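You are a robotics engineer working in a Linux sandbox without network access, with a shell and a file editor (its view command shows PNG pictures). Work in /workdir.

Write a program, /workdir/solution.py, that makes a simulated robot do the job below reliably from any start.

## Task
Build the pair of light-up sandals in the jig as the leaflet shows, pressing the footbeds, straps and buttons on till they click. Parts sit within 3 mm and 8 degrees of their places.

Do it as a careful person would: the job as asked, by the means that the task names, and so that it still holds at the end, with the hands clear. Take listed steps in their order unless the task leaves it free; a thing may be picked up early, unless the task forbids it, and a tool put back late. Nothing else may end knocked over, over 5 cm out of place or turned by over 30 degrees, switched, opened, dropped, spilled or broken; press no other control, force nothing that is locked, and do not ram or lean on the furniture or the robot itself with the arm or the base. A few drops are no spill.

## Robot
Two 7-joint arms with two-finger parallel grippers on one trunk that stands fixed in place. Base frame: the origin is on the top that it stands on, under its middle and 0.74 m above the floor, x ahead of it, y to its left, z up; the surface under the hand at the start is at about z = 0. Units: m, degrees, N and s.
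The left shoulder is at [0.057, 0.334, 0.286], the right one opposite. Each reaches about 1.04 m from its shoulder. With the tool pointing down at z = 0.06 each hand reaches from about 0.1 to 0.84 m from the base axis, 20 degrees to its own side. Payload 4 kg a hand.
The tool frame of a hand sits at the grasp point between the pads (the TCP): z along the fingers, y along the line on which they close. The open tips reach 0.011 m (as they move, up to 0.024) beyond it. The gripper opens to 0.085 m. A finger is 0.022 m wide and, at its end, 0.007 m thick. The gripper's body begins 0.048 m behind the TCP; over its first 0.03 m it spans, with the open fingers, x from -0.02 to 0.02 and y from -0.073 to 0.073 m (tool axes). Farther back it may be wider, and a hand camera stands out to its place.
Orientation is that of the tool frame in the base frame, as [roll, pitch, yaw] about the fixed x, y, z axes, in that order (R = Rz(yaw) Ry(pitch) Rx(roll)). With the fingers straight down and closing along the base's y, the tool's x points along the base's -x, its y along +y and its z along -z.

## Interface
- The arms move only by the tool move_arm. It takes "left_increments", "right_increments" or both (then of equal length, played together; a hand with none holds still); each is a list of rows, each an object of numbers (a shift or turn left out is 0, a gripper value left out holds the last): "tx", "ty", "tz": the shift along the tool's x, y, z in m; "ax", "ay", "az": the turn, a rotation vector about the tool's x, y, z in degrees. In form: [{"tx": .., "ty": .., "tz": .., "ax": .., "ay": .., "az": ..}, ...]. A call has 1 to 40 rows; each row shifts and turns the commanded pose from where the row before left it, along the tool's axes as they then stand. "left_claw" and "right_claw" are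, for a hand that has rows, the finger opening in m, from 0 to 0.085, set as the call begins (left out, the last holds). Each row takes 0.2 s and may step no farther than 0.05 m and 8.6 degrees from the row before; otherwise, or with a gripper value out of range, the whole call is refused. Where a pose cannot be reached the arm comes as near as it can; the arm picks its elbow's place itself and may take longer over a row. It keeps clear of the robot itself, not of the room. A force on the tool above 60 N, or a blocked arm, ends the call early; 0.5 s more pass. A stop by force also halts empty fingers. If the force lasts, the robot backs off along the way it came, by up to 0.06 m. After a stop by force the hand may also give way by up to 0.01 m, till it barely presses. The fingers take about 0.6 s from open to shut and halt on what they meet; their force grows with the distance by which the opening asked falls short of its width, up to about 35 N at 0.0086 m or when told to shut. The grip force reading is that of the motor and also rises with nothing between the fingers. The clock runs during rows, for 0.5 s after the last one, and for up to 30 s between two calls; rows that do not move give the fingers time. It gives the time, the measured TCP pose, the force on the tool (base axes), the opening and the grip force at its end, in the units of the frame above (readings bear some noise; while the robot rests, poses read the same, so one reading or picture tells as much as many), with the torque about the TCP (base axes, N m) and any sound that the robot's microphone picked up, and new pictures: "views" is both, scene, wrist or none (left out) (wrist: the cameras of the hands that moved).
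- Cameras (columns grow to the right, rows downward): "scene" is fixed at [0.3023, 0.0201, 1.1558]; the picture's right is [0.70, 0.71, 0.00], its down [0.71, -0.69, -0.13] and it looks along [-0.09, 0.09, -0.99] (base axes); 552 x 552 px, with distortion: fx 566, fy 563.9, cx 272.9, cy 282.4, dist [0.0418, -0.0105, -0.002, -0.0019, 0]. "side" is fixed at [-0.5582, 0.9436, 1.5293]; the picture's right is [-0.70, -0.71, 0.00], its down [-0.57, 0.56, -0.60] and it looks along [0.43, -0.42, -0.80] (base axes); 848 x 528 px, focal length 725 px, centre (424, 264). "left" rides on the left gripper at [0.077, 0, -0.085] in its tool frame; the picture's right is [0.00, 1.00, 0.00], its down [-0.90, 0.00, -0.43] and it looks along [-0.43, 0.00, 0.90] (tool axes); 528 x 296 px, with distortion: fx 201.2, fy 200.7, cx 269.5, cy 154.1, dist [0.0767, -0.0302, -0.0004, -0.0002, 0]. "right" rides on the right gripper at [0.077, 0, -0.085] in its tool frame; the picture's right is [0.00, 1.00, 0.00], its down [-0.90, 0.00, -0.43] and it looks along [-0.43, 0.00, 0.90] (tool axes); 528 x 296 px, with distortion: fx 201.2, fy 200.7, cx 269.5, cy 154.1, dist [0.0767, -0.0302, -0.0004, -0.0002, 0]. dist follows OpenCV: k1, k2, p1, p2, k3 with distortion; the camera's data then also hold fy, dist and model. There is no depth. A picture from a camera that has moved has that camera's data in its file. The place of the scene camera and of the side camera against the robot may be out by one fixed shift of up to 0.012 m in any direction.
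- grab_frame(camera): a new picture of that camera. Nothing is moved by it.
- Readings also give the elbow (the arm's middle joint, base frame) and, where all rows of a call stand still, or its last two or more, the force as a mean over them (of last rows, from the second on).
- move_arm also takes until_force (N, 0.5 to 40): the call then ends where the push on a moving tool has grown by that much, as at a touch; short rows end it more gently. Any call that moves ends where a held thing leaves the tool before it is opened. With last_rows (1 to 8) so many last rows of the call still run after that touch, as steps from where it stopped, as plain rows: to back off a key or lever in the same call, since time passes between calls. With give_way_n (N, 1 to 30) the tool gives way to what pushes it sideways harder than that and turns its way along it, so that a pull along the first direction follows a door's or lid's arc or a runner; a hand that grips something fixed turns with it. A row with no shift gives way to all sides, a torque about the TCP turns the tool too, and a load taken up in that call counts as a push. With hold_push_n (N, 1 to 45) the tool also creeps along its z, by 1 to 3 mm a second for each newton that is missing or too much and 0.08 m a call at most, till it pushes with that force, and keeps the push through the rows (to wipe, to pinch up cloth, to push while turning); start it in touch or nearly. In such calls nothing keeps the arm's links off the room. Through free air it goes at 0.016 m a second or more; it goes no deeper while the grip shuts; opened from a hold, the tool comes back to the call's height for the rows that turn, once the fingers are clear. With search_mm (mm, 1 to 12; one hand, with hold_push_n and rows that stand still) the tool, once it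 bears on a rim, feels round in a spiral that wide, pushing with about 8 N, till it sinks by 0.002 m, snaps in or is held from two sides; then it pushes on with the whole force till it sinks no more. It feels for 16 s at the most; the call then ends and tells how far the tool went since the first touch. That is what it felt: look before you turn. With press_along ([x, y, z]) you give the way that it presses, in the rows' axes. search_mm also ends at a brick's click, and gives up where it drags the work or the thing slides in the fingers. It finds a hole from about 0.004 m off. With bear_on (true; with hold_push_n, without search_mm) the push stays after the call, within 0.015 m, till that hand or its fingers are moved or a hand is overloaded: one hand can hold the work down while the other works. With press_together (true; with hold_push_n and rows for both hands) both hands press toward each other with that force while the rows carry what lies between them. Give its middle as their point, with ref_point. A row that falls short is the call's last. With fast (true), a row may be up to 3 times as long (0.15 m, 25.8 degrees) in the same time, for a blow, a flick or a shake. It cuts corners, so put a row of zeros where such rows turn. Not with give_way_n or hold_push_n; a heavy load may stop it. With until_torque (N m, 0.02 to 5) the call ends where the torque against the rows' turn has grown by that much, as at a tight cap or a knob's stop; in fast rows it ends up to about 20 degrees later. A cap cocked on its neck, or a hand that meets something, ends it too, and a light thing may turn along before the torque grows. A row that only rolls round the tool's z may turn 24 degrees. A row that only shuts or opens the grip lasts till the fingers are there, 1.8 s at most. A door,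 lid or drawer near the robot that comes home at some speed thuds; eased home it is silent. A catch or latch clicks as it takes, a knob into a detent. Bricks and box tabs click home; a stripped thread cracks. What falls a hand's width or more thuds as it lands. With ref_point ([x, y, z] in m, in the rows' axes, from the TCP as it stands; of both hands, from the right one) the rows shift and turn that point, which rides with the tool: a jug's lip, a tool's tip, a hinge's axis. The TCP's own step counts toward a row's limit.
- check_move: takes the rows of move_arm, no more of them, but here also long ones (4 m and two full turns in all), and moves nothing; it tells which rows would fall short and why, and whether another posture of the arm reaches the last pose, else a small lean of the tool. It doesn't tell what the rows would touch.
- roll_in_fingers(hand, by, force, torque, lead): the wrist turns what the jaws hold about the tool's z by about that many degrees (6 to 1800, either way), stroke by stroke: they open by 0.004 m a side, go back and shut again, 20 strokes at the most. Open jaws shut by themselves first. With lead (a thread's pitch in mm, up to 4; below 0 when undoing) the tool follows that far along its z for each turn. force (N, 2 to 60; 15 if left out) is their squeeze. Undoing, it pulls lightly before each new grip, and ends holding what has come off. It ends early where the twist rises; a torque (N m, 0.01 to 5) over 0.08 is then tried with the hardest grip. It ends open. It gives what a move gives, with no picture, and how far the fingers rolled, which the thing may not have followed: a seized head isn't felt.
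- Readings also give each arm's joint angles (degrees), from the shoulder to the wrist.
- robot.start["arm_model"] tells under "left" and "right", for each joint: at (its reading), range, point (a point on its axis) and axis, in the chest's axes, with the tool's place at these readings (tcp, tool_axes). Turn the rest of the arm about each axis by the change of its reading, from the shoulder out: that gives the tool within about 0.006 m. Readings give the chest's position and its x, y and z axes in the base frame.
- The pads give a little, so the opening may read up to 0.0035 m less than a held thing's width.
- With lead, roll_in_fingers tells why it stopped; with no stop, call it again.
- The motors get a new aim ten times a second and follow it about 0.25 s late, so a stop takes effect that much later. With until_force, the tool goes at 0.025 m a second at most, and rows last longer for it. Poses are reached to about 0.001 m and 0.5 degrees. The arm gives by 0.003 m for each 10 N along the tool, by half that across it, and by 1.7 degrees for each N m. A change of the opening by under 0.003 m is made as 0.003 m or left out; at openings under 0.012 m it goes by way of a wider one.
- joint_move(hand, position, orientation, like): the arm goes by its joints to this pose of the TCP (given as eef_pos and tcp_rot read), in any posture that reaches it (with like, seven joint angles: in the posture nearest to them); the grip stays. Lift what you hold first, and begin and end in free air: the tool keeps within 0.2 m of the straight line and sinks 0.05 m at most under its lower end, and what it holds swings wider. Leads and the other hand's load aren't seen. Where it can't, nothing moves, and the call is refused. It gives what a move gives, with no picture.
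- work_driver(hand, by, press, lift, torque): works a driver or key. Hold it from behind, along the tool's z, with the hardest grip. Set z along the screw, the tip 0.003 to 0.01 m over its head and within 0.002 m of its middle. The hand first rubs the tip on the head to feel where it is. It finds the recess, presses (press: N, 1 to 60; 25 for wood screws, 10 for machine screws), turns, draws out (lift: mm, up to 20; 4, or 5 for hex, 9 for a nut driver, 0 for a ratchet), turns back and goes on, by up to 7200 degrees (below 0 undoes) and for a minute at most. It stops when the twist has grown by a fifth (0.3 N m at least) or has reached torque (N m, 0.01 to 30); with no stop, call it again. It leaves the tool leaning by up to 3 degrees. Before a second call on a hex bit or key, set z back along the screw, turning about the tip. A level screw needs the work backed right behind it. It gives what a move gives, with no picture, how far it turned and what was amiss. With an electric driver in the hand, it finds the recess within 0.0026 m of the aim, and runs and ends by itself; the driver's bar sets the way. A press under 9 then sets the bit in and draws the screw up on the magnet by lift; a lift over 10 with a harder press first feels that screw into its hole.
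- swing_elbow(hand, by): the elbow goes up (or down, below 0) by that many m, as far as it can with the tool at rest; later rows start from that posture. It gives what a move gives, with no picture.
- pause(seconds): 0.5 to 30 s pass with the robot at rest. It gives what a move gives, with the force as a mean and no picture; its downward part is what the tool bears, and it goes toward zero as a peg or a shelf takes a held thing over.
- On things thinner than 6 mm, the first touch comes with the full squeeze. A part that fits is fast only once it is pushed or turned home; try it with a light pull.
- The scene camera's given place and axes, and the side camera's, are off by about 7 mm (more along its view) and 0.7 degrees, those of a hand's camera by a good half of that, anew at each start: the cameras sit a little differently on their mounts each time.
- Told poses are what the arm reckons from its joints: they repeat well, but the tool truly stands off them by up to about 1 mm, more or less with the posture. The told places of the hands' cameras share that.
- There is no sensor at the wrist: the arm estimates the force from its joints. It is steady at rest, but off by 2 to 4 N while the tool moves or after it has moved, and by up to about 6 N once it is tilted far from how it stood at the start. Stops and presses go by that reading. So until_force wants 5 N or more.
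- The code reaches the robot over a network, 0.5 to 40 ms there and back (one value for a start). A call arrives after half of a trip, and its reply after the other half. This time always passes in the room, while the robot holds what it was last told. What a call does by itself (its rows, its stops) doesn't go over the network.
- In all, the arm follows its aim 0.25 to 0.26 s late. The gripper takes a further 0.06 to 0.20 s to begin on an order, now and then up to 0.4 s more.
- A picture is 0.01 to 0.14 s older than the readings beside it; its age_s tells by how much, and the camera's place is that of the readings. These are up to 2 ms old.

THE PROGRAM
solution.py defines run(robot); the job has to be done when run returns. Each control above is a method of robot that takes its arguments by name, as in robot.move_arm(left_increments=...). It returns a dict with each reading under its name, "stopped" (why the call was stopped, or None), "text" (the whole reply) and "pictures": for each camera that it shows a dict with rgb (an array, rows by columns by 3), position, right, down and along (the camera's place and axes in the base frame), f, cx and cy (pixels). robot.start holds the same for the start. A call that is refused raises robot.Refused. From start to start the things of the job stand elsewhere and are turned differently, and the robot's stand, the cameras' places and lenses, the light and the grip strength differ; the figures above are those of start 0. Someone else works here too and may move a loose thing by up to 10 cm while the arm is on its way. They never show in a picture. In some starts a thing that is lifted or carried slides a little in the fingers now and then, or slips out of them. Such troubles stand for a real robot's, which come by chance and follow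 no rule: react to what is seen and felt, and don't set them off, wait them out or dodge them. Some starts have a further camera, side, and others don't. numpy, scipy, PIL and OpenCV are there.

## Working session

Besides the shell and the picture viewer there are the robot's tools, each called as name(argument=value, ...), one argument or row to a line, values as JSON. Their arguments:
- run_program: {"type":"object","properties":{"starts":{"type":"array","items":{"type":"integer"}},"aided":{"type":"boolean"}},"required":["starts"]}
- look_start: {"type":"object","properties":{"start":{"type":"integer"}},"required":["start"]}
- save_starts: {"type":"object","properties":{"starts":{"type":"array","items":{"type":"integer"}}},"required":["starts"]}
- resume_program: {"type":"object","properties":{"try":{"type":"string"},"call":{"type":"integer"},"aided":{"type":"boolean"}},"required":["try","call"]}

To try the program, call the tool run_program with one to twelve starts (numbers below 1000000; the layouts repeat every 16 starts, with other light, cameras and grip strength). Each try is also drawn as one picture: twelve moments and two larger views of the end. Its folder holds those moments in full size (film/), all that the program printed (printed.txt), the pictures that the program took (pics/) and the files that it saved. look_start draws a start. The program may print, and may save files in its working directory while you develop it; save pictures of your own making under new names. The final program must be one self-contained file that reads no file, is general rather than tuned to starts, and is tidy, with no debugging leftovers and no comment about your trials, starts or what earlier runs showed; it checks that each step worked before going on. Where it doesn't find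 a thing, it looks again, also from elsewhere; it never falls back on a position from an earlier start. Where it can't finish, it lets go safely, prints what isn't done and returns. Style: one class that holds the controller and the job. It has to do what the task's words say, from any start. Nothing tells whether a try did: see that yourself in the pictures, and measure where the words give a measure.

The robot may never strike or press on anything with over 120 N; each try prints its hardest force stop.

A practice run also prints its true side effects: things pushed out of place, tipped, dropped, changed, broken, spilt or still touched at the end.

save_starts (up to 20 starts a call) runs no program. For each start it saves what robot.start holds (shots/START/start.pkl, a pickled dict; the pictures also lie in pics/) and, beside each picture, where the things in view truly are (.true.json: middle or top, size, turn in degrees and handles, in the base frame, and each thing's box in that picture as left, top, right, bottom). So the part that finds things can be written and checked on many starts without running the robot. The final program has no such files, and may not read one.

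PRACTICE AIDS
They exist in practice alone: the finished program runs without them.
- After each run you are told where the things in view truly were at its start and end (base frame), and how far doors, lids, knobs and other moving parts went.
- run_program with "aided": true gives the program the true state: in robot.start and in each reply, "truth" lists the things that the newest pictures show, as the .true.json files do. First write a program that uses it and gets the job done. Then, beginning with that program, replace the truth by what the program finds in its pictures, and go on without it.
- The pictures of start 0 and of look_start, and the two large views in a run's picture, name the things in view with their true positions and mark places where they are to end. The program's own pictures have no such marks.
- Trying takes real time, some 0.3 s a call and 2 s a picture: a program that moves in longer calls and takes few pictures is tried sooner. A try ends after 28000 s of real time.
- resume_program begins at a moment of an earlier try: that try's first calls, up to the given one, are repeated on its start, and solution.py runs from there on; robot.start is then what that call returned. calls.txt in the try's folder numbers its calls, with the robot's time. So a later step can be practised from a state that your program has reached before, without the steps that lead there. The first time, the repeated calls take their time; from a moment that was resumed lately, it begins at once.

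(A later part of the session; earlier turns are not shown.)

```bash
cd /workdir && sed -n 470,950p main.py
```

```text
        arm["range"][2] = -1.4, 1.4  # beyond this the shoulder passes its singular posture
        joints, axes, tool = (v[0] for v in self.chain(arm, np.zeros((1, 7))))
        return dict(arm, upright=tool[:3, :3], sign=np.sign([axes[i, 2 - i % 2] for i in range(7)]),
                    shoulder=np.array([*joints[0, :2], joints[1, 2]]),
                    links=np.diff([*joints[[1, 3, 5], 2], tool[2, 3]]))

    @staticmethod
    def chain(arm, q):
        """Places and axes of the joints, and the tool's pose, for many postures."""
        moved, points, axes = np.tile(np.eye(4), (len(q), 1, 1)), [], []
        for i, (point, axis) in enumerate(zip(arm["point"], arm["axis"])):
            points.append(moved[:, :3, :3] @ point + moved[:, :3, 3])
            axes.append(moved[:, :3, :3] @ axis)
            moved[:, :3, :3] = moved[:, :3, :3] @ turn(axis, np.degrees(q[:, i] - arm["at"][i]))
            moved[:, :3, 3] = points[-1] - moved[:, :3, :3] @ point
        return np.stack(points, 1), np.stack(axes, 1), moved @ arm["tool"]

    def postures(self, hand, tools, swivel, branch):
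        """Joint angles for many tool poses, each with its elbow swivel and shoulder branch, and which exist."""
        def zyz(m, sign):
            return (np.arctan2(sign * m[:, 1, 2], sign * m[:, 0, 2]), sign * np.arccos(np.clip(m[:, 2, 2], -1, 1)),
                    np.arctan2(sign * m[:, 2, 1], -sign * m[:, 2, 0]))

        arm = self.arms[hand]
        upper, fore, wrist = arm["links"]
        span = tools[:, :3, 3] - wrist * tools[:, :3, 2] - arm["shoulder"]
        for _ in range(3):
            out, far = unit(span), np.clip(length(span), 0.15, upper + fore - 0.004)[:, None]
            ahead = (upper ** 2 - fore ** 2 + far ** 2) / (2 * far)
            above = unit(Z - out[:, 2:] * out)
            side = np.cos(swivel)[:, None] * above + np.sin(swivel)[:, None] * np.cross(out, above)
            first = (ahead * out + np.sqrt(upper ** 2 - ahead ** 2) * side) / upper
            second = (far * out - upper * first) / fore
            hinge = unit(np.cross(first, second))
            frames = [np.stack([np.cross(hinge, link), hinge, link], 2) for link in (first, second)]
            hand_turn = frames[1].transpose(0, 2, 1) @ tools[:, :3, :3] @ arm["upright"].T
            q = arm["sign"] * np.stack([*zyz(frames[0], branch), np.arccos(np.clip((first * second).sum(1), -1, 1)),
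                                        *zyz(hand_turn, 1)], 1)
            miss = (tools - self.chain(arm, q)[2])[:, :3, 3]
            span = span + miss
        return q, length(miss) < 0.003

    @staticmethod
    def nimbleness(q):
        """Roughly how many radians these postures are from one in which the arm loses a direction of motion."""
        shoulder, wrist = np.sin(q[..., 1]), np.sin(q[..., 5])
        return np.minimum.reduce([np.hypot(shoulder, 0.4 * np.cos(q[..., 2])), np.hypot(shoulder, wrist),
                                  np.hypot(wrist, 0.4 * np.cos(q[..., 4])), 0.7 * abs(q[..., 3])])

    # ------------------------------------------------------------ clearance

    def balls(self, hand, q, opening):
        """The arm as balls: 6 on the upper arm, 5 on the forearm, then the hand with its camera and load."""
        joints, _, tools = self.chain(self.arms[hand], q)
        share = np.linspace(0, 1, 6)[:, None]
        upper = joints[:, 1:2] * (1 - share) + joints[:, 3:4] * share
        fore = joints[:, 3:4] * (1 - share[1:]) + joints[:, 5:6] * share[1:]
        body = [(0, side * y, z, r) for side in (-1, 1) for y, z, r in ((0.012, -0.045, 0.017), (0.002, -0.011, 0.011))]
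        body += [(0, 0, -0.25, 0.042), (0, 0, -0.2, 0.044), (0, 0, -0.15, 0.044), (0, 0, -0.1, 0.04),
                 (0.082, 0, -0.096, 0.022), (0.055, 0, -0.115, 0.02), (-0.04, 0, -0.125, 0.028)]
        for side in (-1, 1):
            body += [(0.05, side * 0.022, -0.165, 0.028), (0, side * 0.05, -0.062, 0.024)]
        if self.held and self.held["hand"] == hand:
            dots = self.held["kind"]["model"]["dots"]
            body += [(*dot, 0.002) for dot in carry(self.held["grip"], dots[::len(dots) // 16 + 1])]
        body, opening = np.array(body), np.reshape(opening, (-1, 1, 1))
        centres = np.tile(body[:, :3], (len(q), 1, 1))
        centres[:, :4] += np.sign(body[:4, :3]) * Y * opening / 2 + Z * tip_reach(opening)
        centres = centres @ tools[:, :3, :3].transpose(0, 2, 1) + tools[:, None, :3, 3]
        radii = np.r_[0.06, 0.05, 0.047, 0.047, 0.05, 0.062, 0.046, 0.044, 0.04, 0.04, 0.052, body[:, 3]]
        return np.concatenate([upper, fore, centres], 1), radii

    def room_gap(self, points, columns=SIDES):
        """Distance from the walls, the leaflet, the boxes behind it, the camera pole and the arms' columns."""
        across, ahead, z = np.moveaxis(carry(inv(self.jig), points), -1, 0)
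        along, behind, _ = np.moveaxis(carry(inv(self.leaflet), points), -1, 0)
        before = carry(frame(rot=turn(X, -LEAFLET_TILT)), np.stack([along, behind, z], -1))[..., 2]
        leaflet = np.maximum.reduce([before - 0.008, abs(along) - 0.222, z - 0.275])
        gaps = [0.615 - across, 0.48 - ahead, leaflet, np.maximum(0.31 - ahead, z - 0.13),
                segment_distance(points, -0.05 * Z, 0.04 * Z) - 0.05,
                segment_distance(points, (-0.06, 0, 0.09), (0.05, 0, 0.09)) - 0.033,
                segment_distance(points, (0.016, 0, 0.1), (-0.2, 0, 0.9)) - 0.022]
        shoulders = [self.arms[hand]["shoulder"] for hand in columns]
        return np.minimum.reduce(gaps + [segment_distance(points, top * [1, 1, 0], top) - 0.048 for top in shoulders])

    def clearance(self, hand, q, opening, floor):
        """Least distance of each posture from the room, a level floor, itself and the other arm at rest."""
        centres, radii = self.balls(hand, q, opening)
        other = self.other(hand)
        gaps = np.c_[self.room_gap(centres[:, :9], [other]), self.room_gap(centres[:, 9:])]
        others, other_radii = self.resting[other]
        gaps = np.minimum.reduce([gaps, centres[..., 2] - floor,
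                                  (length(centres[:, :, None] - others[0]) - other_radii).min(2) - 0.005])
        own = length(centres[:, 10:, None] - centres[:, None, :3]) - radii[:3]
        gaps[:, 10:] = np.minimum(gaps[:, 10:], own.min(2))
        return (gaps - radii)[:, 1:].min(1)

    def rank(self, hand, paths, opening, floor=-0.05):
        """For each path of tool poses: its cost, infinite if the arm can't follow it, and the posture to begin in."""
        paths, opening = np.array(paths), np.broadcast_to(opening, len(paths))
        swivels = np.radians([0, -12, 12, -26, 26, -42, 42, -60, 60])
        index, swivel, branch = (v.ravel() for v in np.meshgrid(np.arange(len(paths)), swivels, [1, -1]))
        cost, first, limits = 1.5 * swivel ** 2, None, self.arms[hand]["range"]
        costs, starts = np.full(len(paths), np.inf), np.zeros((len(paths), 7))
        for step in range(paths.shape[1]):
            q, keep = self.postures(hand, paths[index, step], swivel, branch)
            first = q if first is None else first
            slack = np.degrees(np.minimum(q - limits[:, 0], limits[:, 1] - q))
            keep &= (slack.min(1) > 2) & (slack[:, ::2].min(1) > 8) & (abs(q - first).max(1) < 1.2)
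            keep &= self.nimbleness(q) > 0.14
            gap = np.zeros(len(q))
            if keep.any():
                gap[keep] = self.clearance(hand, q[keep], opening[index[keep]], floor)
            keep &= gap > 0.006
            if not keep.any():
                return costs, starts
            cost = cost + 0.5 * (6 * np.exp(-gap.clip(0) / 0.01) + np.exp(-slack.min(1).clip(0) / 5)
                                 + 3 * np.exp(-self.nimbleness(q) / 0.12))
            index, swivel, branch, first, cost = (v[keep] for v in (index, swivel, branch, first, cost))
        cost = cost + 0.05 * abs(first - self.joints(hand)).sum(1)
        order = np.argsort(-cost)
        costs[index[order]], starts[index[order]] = cost[order], first[order]
        return costs, starts

    def route(self, hand, goal, direct):
        """Postures that lead to the goal by straight joint moves through free air, or None.

        Where there is a choice, a load is kept over the bench."""
        arm, start, opening = self.arms[hand], self.joints(hand), self.opening(hand)
        ends = self.clearance(hand, np.array([start, goal]), opening, TRAVEL_FLOOR - 0.02)

        def free(a, b):
            q = np.linspace(a, b, int(abs(b - a).max() / 0.05) + 3)
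            places, need = self.chain(arm, q)[2][:, :3, 3], np.full(len(q), 0.02)
            if (segment_distance(places, places[0], places[-1] + 1e-6).max() > 0.16
                    or places[:, 2].min() < places[[0, -1], 2].min() - 0.035
                    or self.nimbleness(q).min() < min(0.22, self.nimbleness(q[[0, -1]]).min() - 0.01)):
                return False
            for end, gap in zip((start, goal), ends):
                need = np.minimum(need, gap - 0.004 + 0.02 * abs(q - end)[:, :6].max(1))
            return (self.clearance(hand, q, opening, TRAVEL_FLOOR - 0.02) >= need).all()

        if direct and free(start, goal):
            return [goal]
        spread = np.array([0.5, 0.35, 0.4, 0.35, 0.3, 0.3, 0.6])
        heads, tails = [], []
        for attempt in range(800):
            via = start + self.random.uniform() * (goal - start)
            via = np.clip(via + self.random.normal(0, spread) * min(0.15 + attempt / 100, 1.5),
                          arm["range"][:, 0] + 0.1, arm["range"][:, 1] - 0.1)
            tool = inv(self.jig) @ self.chain(arm, via[None])[2][0]
            astray = self.held and attempt < 500 and (abs(tool[0, 3]) > 0.52 or tool[1, 3] < -0.26)
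            if (astray or self.nimbleness(via) < 0.25 or tool[2, 2] > -0.5
                    or self.clearance(hand, via[None], opening, TRAVEL_FLOOR)[0] < 0.02):
                continue
            head, tail = free(start, via), free(via, goal)
            if head and tail:
                return [via, goal]
            if attempt > 40 and (head or tail):
                for far in (tails if head else heads)[-6:]:
                    if free(via, far):
                        return [via, far, goal] if head else [far, via, goal]
                (heads if head else tails).append(via)
        return None

    # ------------------------------------------------------------ moving

    @staticmethod
    def other(hand):
        return SIDES[1 - SIDES.index(hand)]

    def tool(self, hand):
        rot = Rotation.from_euler("xyz", self.reading[hand + "_tcp_rot"], degrees=True).as_matrix()
        return frame(self.reading[hand + "_eef_pos"], rot)

    def joints(self, hand):
        return np.radians(self.reading[hand + "_joint angles"])

    def opening(self, hand):
        return min(max(self.reading[hand + "_gripper_width"], 0.0), OPEN)

    def note(self, *words):
        print(f"[{self.reading['time']:.0f} s]", *words)

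    def arrive(self, hand, pose):
        """Take in the end of a move to this pose; gives the reason if it was stopped, raises if the load is gone."""
        self.aim[hand] = self.tool(hand) if self.reading["stopped"] else pose
        self.clicked |= any(sound in str(self.reading.get("heard")) for sound in ("snap", "click"))
        if self.held and not self.clicked:
            self.feel_load()
            if "left the tool" in str(self.reading["stopped"]):
                raise RuntimeError("it has slid in the fingers")
        return self.reading["stopped"]

    def travel(self, hand, tool, posture):
        """Go through free air to a tool pose in the given posture; tells whether the arm got there."""
        if self.active not in (None, hand):
            self.park(self.active)
        self.active = hand
        for attempt in range(2):
            way = self.route(hand, posture, direct=attempt == 0)
            if way is None:
                break
            try:
                for q, pose in zip(way, [*self.chain(self.arms[hand], np.array(way))[2][:-1], tool]):
                    self.reading = self.robot.joint_move(
                        hand=hand, position=pose[:3, 3].tolist(), like=np.degrees(q).tolist(),
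                        orientation=Rotation.from_matrix(pose[:3, :3]).as_euler("xyz", degrees=True).tolist())
                    if self.arrive(hand, pose):
                        raise RuntimeError("the arm was stopped on its way: " + self.reading["stopped"])
                return True
            except self.robot.Refused:
                continue
        return False

    def reach(self, hands, paths, extra=0.0, floor=-0.05, openings=None):
        """Travel to the start of the cheapest path that one of the hands can follow; gives hand and path or None."""
        options = []
        for hand, more in zip(hands, np.broadcast_to(extra, (len(hands), len(paths)))):
            costs, starts = self.rank(hand, paths, self.opening(hand) if openings is None else openings, floor)
            costs = costs + more + 0.4 * (hand != self.active)
            options += [(costs[i], hand, i, starts[i]) for i in np.flatnonzero(np.isfinite(costs))]
        for _, hand, index, posture in sorted(options, key=lambda option: option[0])[:12]:
            if openings is not None and self.clearance(hand, posture[None], self.opening(hand), floor)[0] < 0.01:
                self.move(hand, claw=min(openings[index], self.opening(hand)), rest=3)
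            if self.travel(hand, paths[index][0], posture):
                return hand, index
        return None

    def park(self, hand):
        """Hold the hand high in front of its own column, out of the other arm's way."""
        base = self.arms[hand]["shoulder"] * [1, 1, 0]
        spots = [[frame(base + turn(Z, bearing) @ [ahead, 0, height], down(bearing + 180, lean))]
                 for ahead, height, lean in ((0.385, 0.66, 50), (0.27, 0.45, 0)) for bearing in (0, -20, 20)]
        self.reach([hand], spots, extra=2 * np.arange(len(spots)))
        self.resting[hand] = self.balls(hand, self.joints(hand)[None], OPEN)
        self.active = None

    def play(self, hand, poses, claw=None, **how):
        """Take the commanded pose through these poses, one row each; gives the reason if the call was stopped."""
        rows = []
        for last, pose in zip([self.aim[hand], *poses], poses):
            step = twist(inv(last) @ pose)
            rows.append(dict(zip(("tx", "ty", "tz", "ax", "ay", "az"), [*step[:3], *np.degrees(step[3:])])))
        how[hand + "_increments"] = [{key: float(value) for key, value in row.items()} for row in rows]
        if claw is not None:
            how[hand + "_claw"] = float(np.clip(claw, 0, OPEN))
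        self.reading = self.robot.move_arm(**how)
        return self.arrive(hand, poses[-1])

    def move(self, hand, goal=None, step=0.02, rest=0, **how):
        """Take the commanded pose to the goal along a straight line, then stand still for `rest` rows."""
        start = self.aim[hand]
        way = np.zeros(6) if goal is None else twist(inv(start) @ goal)
        count = min(math.ceil(max(length(way[:3]) / step, length(way[3:]) / 0.1, 1)), 40 - rest)
        poses = [start @ nudge(way * (k + 1) / count) for k in range(count)]
        return self.play(hand, poses + poses[-1:] * rest, **how)

    def lag(self, hand):
        """How far the tool is held up above its commanded pose."""
        return (self.tool(hand) - self.aim[hand])[2, 3]

    def sink(self, hand, goal):
        """Go down to the goal in small steps, steering by the readings; tells whether nothing held the tool up."""
        height = (self.aim[hand] - goal)[2, 3]
        count = max(round(height / 0.0016), 1)
        for _ in range(count):
            miss = twist(inv(self.tool(hand)) @ goal) * [1, 1, 0, 0, 0, 1]
            self.move(hand, raised(self.aim[hand] @ nudge(0.6 * miss.clip(-0.005, 0.005)), -height / count))
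            if self.lag(hand) > 0.0019:
                return False
        return True

    # ------------------------------------------------------------ pictures

    @staticmethod
    def told_camera(picture):
        axes = np.array([picture[key] for key in ("right", "down", "along")], float).T
        return frame(picture["position"], Rotation.from_matrix(axes).as_matrix())

    def as_view(self, name, picture):
        rgb = picture["rgb"].astype(np.float32)
        flat = rgb[:int(len(rgb) * 0.6):3, ::3].reshape(-1, 3)
        grey = flat[(np.ptp(flat, axis=1) < 0.25 * flat.max(1)) & (flat.min(1) > 50) & (flat.max(1) < 235)]
        cast = np.median(grey / grey.mean(1, keepdims=True), axis=0) if len(grey) > 500 else np.ones(3)
        view = dict(name=name, rgb=(rgb / cast).astype(np.float32), hiders=[], camera=self.told_camera(picture),
                    focal=np.array([picture["f"], picture.get("fy", picture["f"])]),
                    centre=np.array([picture["cx"], picture["cy"]]), dist=np.array(picture.get("dist", [0.0] * 5)))
        if name in SIDES:
            tool = self.tool(name)
            view.update(tool=tool, camera=tool @ self.mount[name], hiders=[(finger_shape(self.opening(name)), tool)])
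            if self.held and self.held["hand"] == name:
                view["hiders"].append((self.held["model"], tool @ self.held["grip"]))
        return view

    def look(self, camera):
        return self.as_view(camera, self.robot.grab_frame(camera=camera)["pictures"][camera])

    @staticmethod
    def pixels(view, points):
        """Picture coordinates of points given in the camera's frame."""
        x, y = np.moveaxis(points[..., :2] / np.maximum(points[..., 2:], 1e-3), -1, 0)
        k1, k2, p1, p2, _ = view["dist"]
        r2 = np.minimum(x * x + y * y, 2.5)
        gain = 1 + k1 * r2 + k2 * r2 ** 2
        u = x * gain + 2 * p1 * x * y + p2 * (r2 + 2 * x * x)
        v = y * gain + p1 * (r2 + 2 * y * y) + 2 * p2 * x * y
        return np.stack([u, v], -1) * view["focal"] + view["centre"]

    def project(self, view, points):
        return self.pixels(view, carry(inv(view["camera"]), points))

    def on_level(self, view, spots, z):
        """The points at height z that these spots of the picture show."""
        rays = np.zeros((*spots.shape[:-1], 3)) + Z
        for _ in range(8):
            rays[..., :2] += (spots - self.pixels(view, rays)) / view["focal"]
        rays, eye = rays @ view["camera"][:3, :3].T, view["camera"][:3, 3]
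        return eye + rays * (z - eye[2]) / np.minimum(rays[..., 2:], -0.05)

    def sample(self, view, image, points):
        """What the image, which goes with this view, has at these points of the room."""
        return cv2.remap(np.float32(image), np.float32(self.project(view, points))[None], None, cv2.INTER_NEAREST)[0]

    @staticmethod
    def likeness(rgb, paint):
        """From 0 to 1: how well each colour fits the paint."""
        hue, span, least = PAINTS[paint]
        hsv = cv2.cvtColor(rgb.reshape(-1, 1, 3), cv2.COLOR_RGB2HSV).reshape(rgb.shape)
        saturation = hsv[..., 1] * hsv[..., 2] / (hsv[..., 2] + 15)
        return (np.clip(0.5 + (span - abs(wrap(hsv[..., 0] - hue))) / 6, 0, 1)
                * np.clip(0.5 + (saturation - least) / 0.25, 0, 1))

    @staticmethod
    def facing(quads):
        normal = np.cross(quads[:, 2] - quads[:, 0], quads[:, 3] - quads[:, 1])
        return (normal * quads.mean(1)).sum(1) < -1e-14

    def draw(self, view, things, window=None, zoom=1):
        """Label picture of (model, pose) pairs; window is (left, top, width, height)."""
        left, top, width, height = window or (0, 0, *view["rgb"].shape[1::-1])
        canvas = np.zeros((height * zoom, width * zoom), np.uint8)
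        quads = np.concatenate([carry(inv(view["camera"]) @ pose, model["quads"]) for model, pose in things])
        labels = np.concatenate([model["labels"] for model, _ in things])
        shown = np.flatnonzero(self.facing(quads) & (quads[..., 2].min(1) > 0.005))
        corners = (self.pixels(view, quads).clip(-3000, 3000) - [left - 0.5, top - 0.5]) * zoom - 0.5
        corners = np.round(corners * 16).astype(np.int32)
        for i in shown[np.argsort(-length(quads[shown].mean(1)))]:
            cv2.fillConvexPoly(canvas, corners[i], int(labels[i]), shift=4)
        return canvas

    # ------------------------------------------------------------ fitting models to edges

    @staticmethod
    def first_hit(quads, labels, rays):
        """Label and depth of the nearest face along each ray; all in the camera's frame, rays at unit depth."""
        corners = np.concatenate([quads[:, [0, 1, 2]], quads[:, [0, 2, 3]]])
        solid = abs(np.linalg.det(corners)) > 1e-13
        if not solid.any():
            return np.zeros(len(rays), int), np.full(len(rays), np.inf)
        inverse = inv(corners[solid]).astype(np.float32)
        a, b, c = (rays.astype(np.float32) @ inverse[:, :, k].T for k in range(3))
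        nearness = (a + b + c) * ((a >= 0) & (b >= 0) & (c >= 0))
        nearest, most = nearness.argmax(1), nearness.max(1)
        return np.where(most > 0, np.tile(labels, 2)[solid][nearest], 0), 1 / np.maximum(most, 1e-6)

    def outline(self, view, model, pose, others):
        """Points on the edges that the model shows, their directions, and the labels on their two sides.

        The poses of the model and of the others, which may hide it, are in the camera's frame."""
        quads, labels = carry(pose, model["quads"]), model["labels"]
        front = self.facing(quads)
        beside = model["adjoining"]
        drawn = (front & (labels != HIDDEN))[:, None] & (~front[beside] | (labels[beside] < labels[:, None]))
        lines = np.stack([model["quads"], np.roll(model["quads"], -1, 1)], 2)[drawn]
        lines, solid_count = np.concatenate([lines, model["rims"]]), len(lines)
        ends = carry(pose, lines)
        spans = length(np.diff(self.pixels(view, ends), axis=1)[:, 0]) * (ends[..., 2].min(1) > 0.02)
        marks = np.r_[0, np.cumsum(np.minimum(spans, 400))]
        stations = np.arange(0.7, marks[-1], max(1.5, marks[-1] / 450))
        which = np.searchsorted(marks, stations) - 1
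        share = ((stations - marks[which]) / np.diff(marks)[which])[:, None]
        points = lines[which, 0] * (1 - share) + lines[which, 1] * share
        along = unit(lines[which, 1] - lines[which, 0])
        seen, ahead = carry(pose, points), carry(pose, points + 1e-4 * along)
        rays = seen / seen[:, 2:]
        across = np.cross(unit(ahead / ahead[:, 2:] - rays), Z) / view["focal"][0]
        quads, labels = [quads[front]], [labels[front]]
        for other, other_pose in others:
            faces = carry(other_pose, other["quads"])
            quads.append(faces[self.facing(faces)])
            labels.append(np.full(len(quads[-1]), HIDDEN))
        probes = np.concatenate([rays + k * across for k in (0.03, -0.03, 1.6, -1.6)])
        hit, depth = (v.reshape(4, -1) for v in self.first_hit(np.concatenate(quads), np.concatenate(labels), probes))
        is_rim, covered = which >= solid_count, depth < seen[:, 2] - 0.0007
        keep = ~covered[:2].any(0) & ~(covered & (hit == HIDDEN)).any(0)
        hit[hit == HIDDEN] = 0
        keep &= np.where(is_rim, ~covered.any(0), (hit[0] != hit[1]) & (hit[0] == hit[2]) & (hit[1] == hit[3]))
        at = self.pixels(view, seen)
        keep &= ((at > 3) & (at < np.array(view["rgb"].shape[1::-1]) - 4)).all(1)
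        sides = np.where(is_rim, [[LABELS.index("dark")], [0]], hit[:2]).T
        return points[keep], along[keep], sides[keep]

    def match(self, view, model, pose, others, radius):
        """Find the model's edges in the picture, at most radius pixels from where this pose puts them."""
        points, along, sides = self.outline(view, model, pose, others)
        at = self.pixels(view, carry(pose, points))
        tangent = unit(self.pixels(view, carry(pose, points + 1e-4 * along)) - at)
        normal = np.c_[-tangent[:, 1], tangent[:, 0]]
        if not len(points):
            return points, at, normal, 0
        steps = np.arange(-radius - 2, radius + 2.1, 0.5)
        spots = (at[:, None] + steps[:, None] * normal[:, None]).astype(np.float32)
        profile = sum(cv2.remap(view["rgb"], spots + np.float32(k * tangent[:, None]), None, cv2.INTER_CUBIC,
                                borderMode=cv2.BORDER_REPLICATE) for k in (-0.7, 0, 0.7)).clip(0) / 3
        grey = profile.mean(2)
        shade, tint = np.log(grey + 12), profile - grey[..., None]
        sharpness, chroma = abs(grey[:, 2:] - grey[:, :-2]), length(tint[:, 2:] - tint[:, :-2])
        strength = np.zeros_like(grey[:, 4:-4])
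        for code in set(sides.ravel()) - {0}:
            for side, sign in ((0, 1), (1, -1)):
                rows = sides[:, side] == code
                if LABELS[code] not in PAINTS:
                    rows &= sides.max(1) < HIDDEN
                    rise = shade[rows, 5:-3] - shade[rows, 3:-5]
                    strength[rows] = rise * sign * (5 if LABELS[code] == "dark" else -5)
                elif rows.any():
                    fit = self.likeness(profile[rows], LABELS[code])
                    step = np.clip(sign * (fit[:, 1:-7] - fit[:, 7:-1]), 0, 1)
                    strength[rows] = np.maximum(strength[rows], step * chroma[rows, 3:-3] / 25)
                    sharpness[rows] = chroma[rows]
        peaks = np.where(sharpness[:, 3:-3] >= np.maximum(sharpness[:, 2:-4], sharpness[:, 4:-2]), strength, 0)
        best = (np.sqrt(peaks.clip(0)) * np.exp(-0.5 * (steps[4:-4] / radius) ** 2)).argmax(1)
        rows = np.arange(len(best))
        before, peak, after = (sharpness[rows, best + k] for k in (2, 3, 4))
        offset = steps[best + 4] + 0.25 * (after - before) / np.maximum(2 * peak - before - after, 1e-6)
        found = peaks[rows, best] > 0.25
        return points[found], (at + offset[:, None] * normal)[found], normal[found], len(points)

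    def adjust(self, scene, sigma, radii):
        """Parameters at which the scene's edges meet those in the pictures, and the share of its edges that do.

        scene(parameters) lists (view, camera, model, pose, others); sigma is how far each parameter may stray."""
        delta = np.zeros(len(sigma))
        for radius in radii:
            matches = [self.match(view, model, inv(camera) @ pose, [(m, inv(camera) @ p) for m, p in others], radius)
                       for view, camera, model, pose, others in scene(delta)]
            count = sum(len(points) for points, *_ in matches)
            if count < 6:
                return delta, 0.0

            def misses(d):
                return np.concatenate([
                    ((self.pixels(view, carry(inv(camera) @ pose, points)) - at) * normal).sum(1)
                    for (view, camera, _, pose, _), (points, at, normal, _) in zip(scene(d), matches)])

            now, change = misses(delta), np.zeros(len(sigma))
            slopes = np.stack([(misses(delta + 1e-5 * axis) - now) / 1e-5 for axis in np.eye(len(sigma))], 1)
            for scale in (0.6, 0.4, 0.25, 0.18, 0.18, 0.18):
                weight = 500 * len(matches) / max(count, 40) / (1 + ((now + slopes @ change) / (scale * radius)) ** 2)
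                change = -np.linalg.solve((slopes.T * weight) @ slopes + np.diag(sigma ** -2),
                                          (slopes.T * weight) @ now + delta / sigma ** 2)
            delta = delta + change
        return delta, (abs(misses(delta)) < 0.7).sum() / sum(expected for *_, expected in matches)

    def fit(self, view, model, pose, spread, radii=(5, 3, 2), pivot=None, others=()):
        """Pose at which the model meets the picture, and how well it does.

        spread is how far it may shift (mm) and turn (degrees), along and about the axes of the pivot."""
        pivot = frame(pose[:3, 3]) if pivot is None else pivot
        rest, others = inv(pivot) @ pose, [*others, *(hider for hider in view["hiders"] if hider[0] is not model)]
        sigma = np.r_[np.array(spread[:3]) / 1000, np.radians(spread[3:])] + 1e-7
        delta, quality = self.adjust(lambda d: [(view, view["camera"], model, pivot @ nudge(d) @ rest, others)],
                                     sigma, radii)
        return pivot @ nudge(delta) @ rest, quality

    # ------------------------------------------------------------ finding the jig

    def spot_jig(self, view):
        """The jig's rough pose in this picture and its score: a dark plate with two light nests."""
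        cell = 0.004
```

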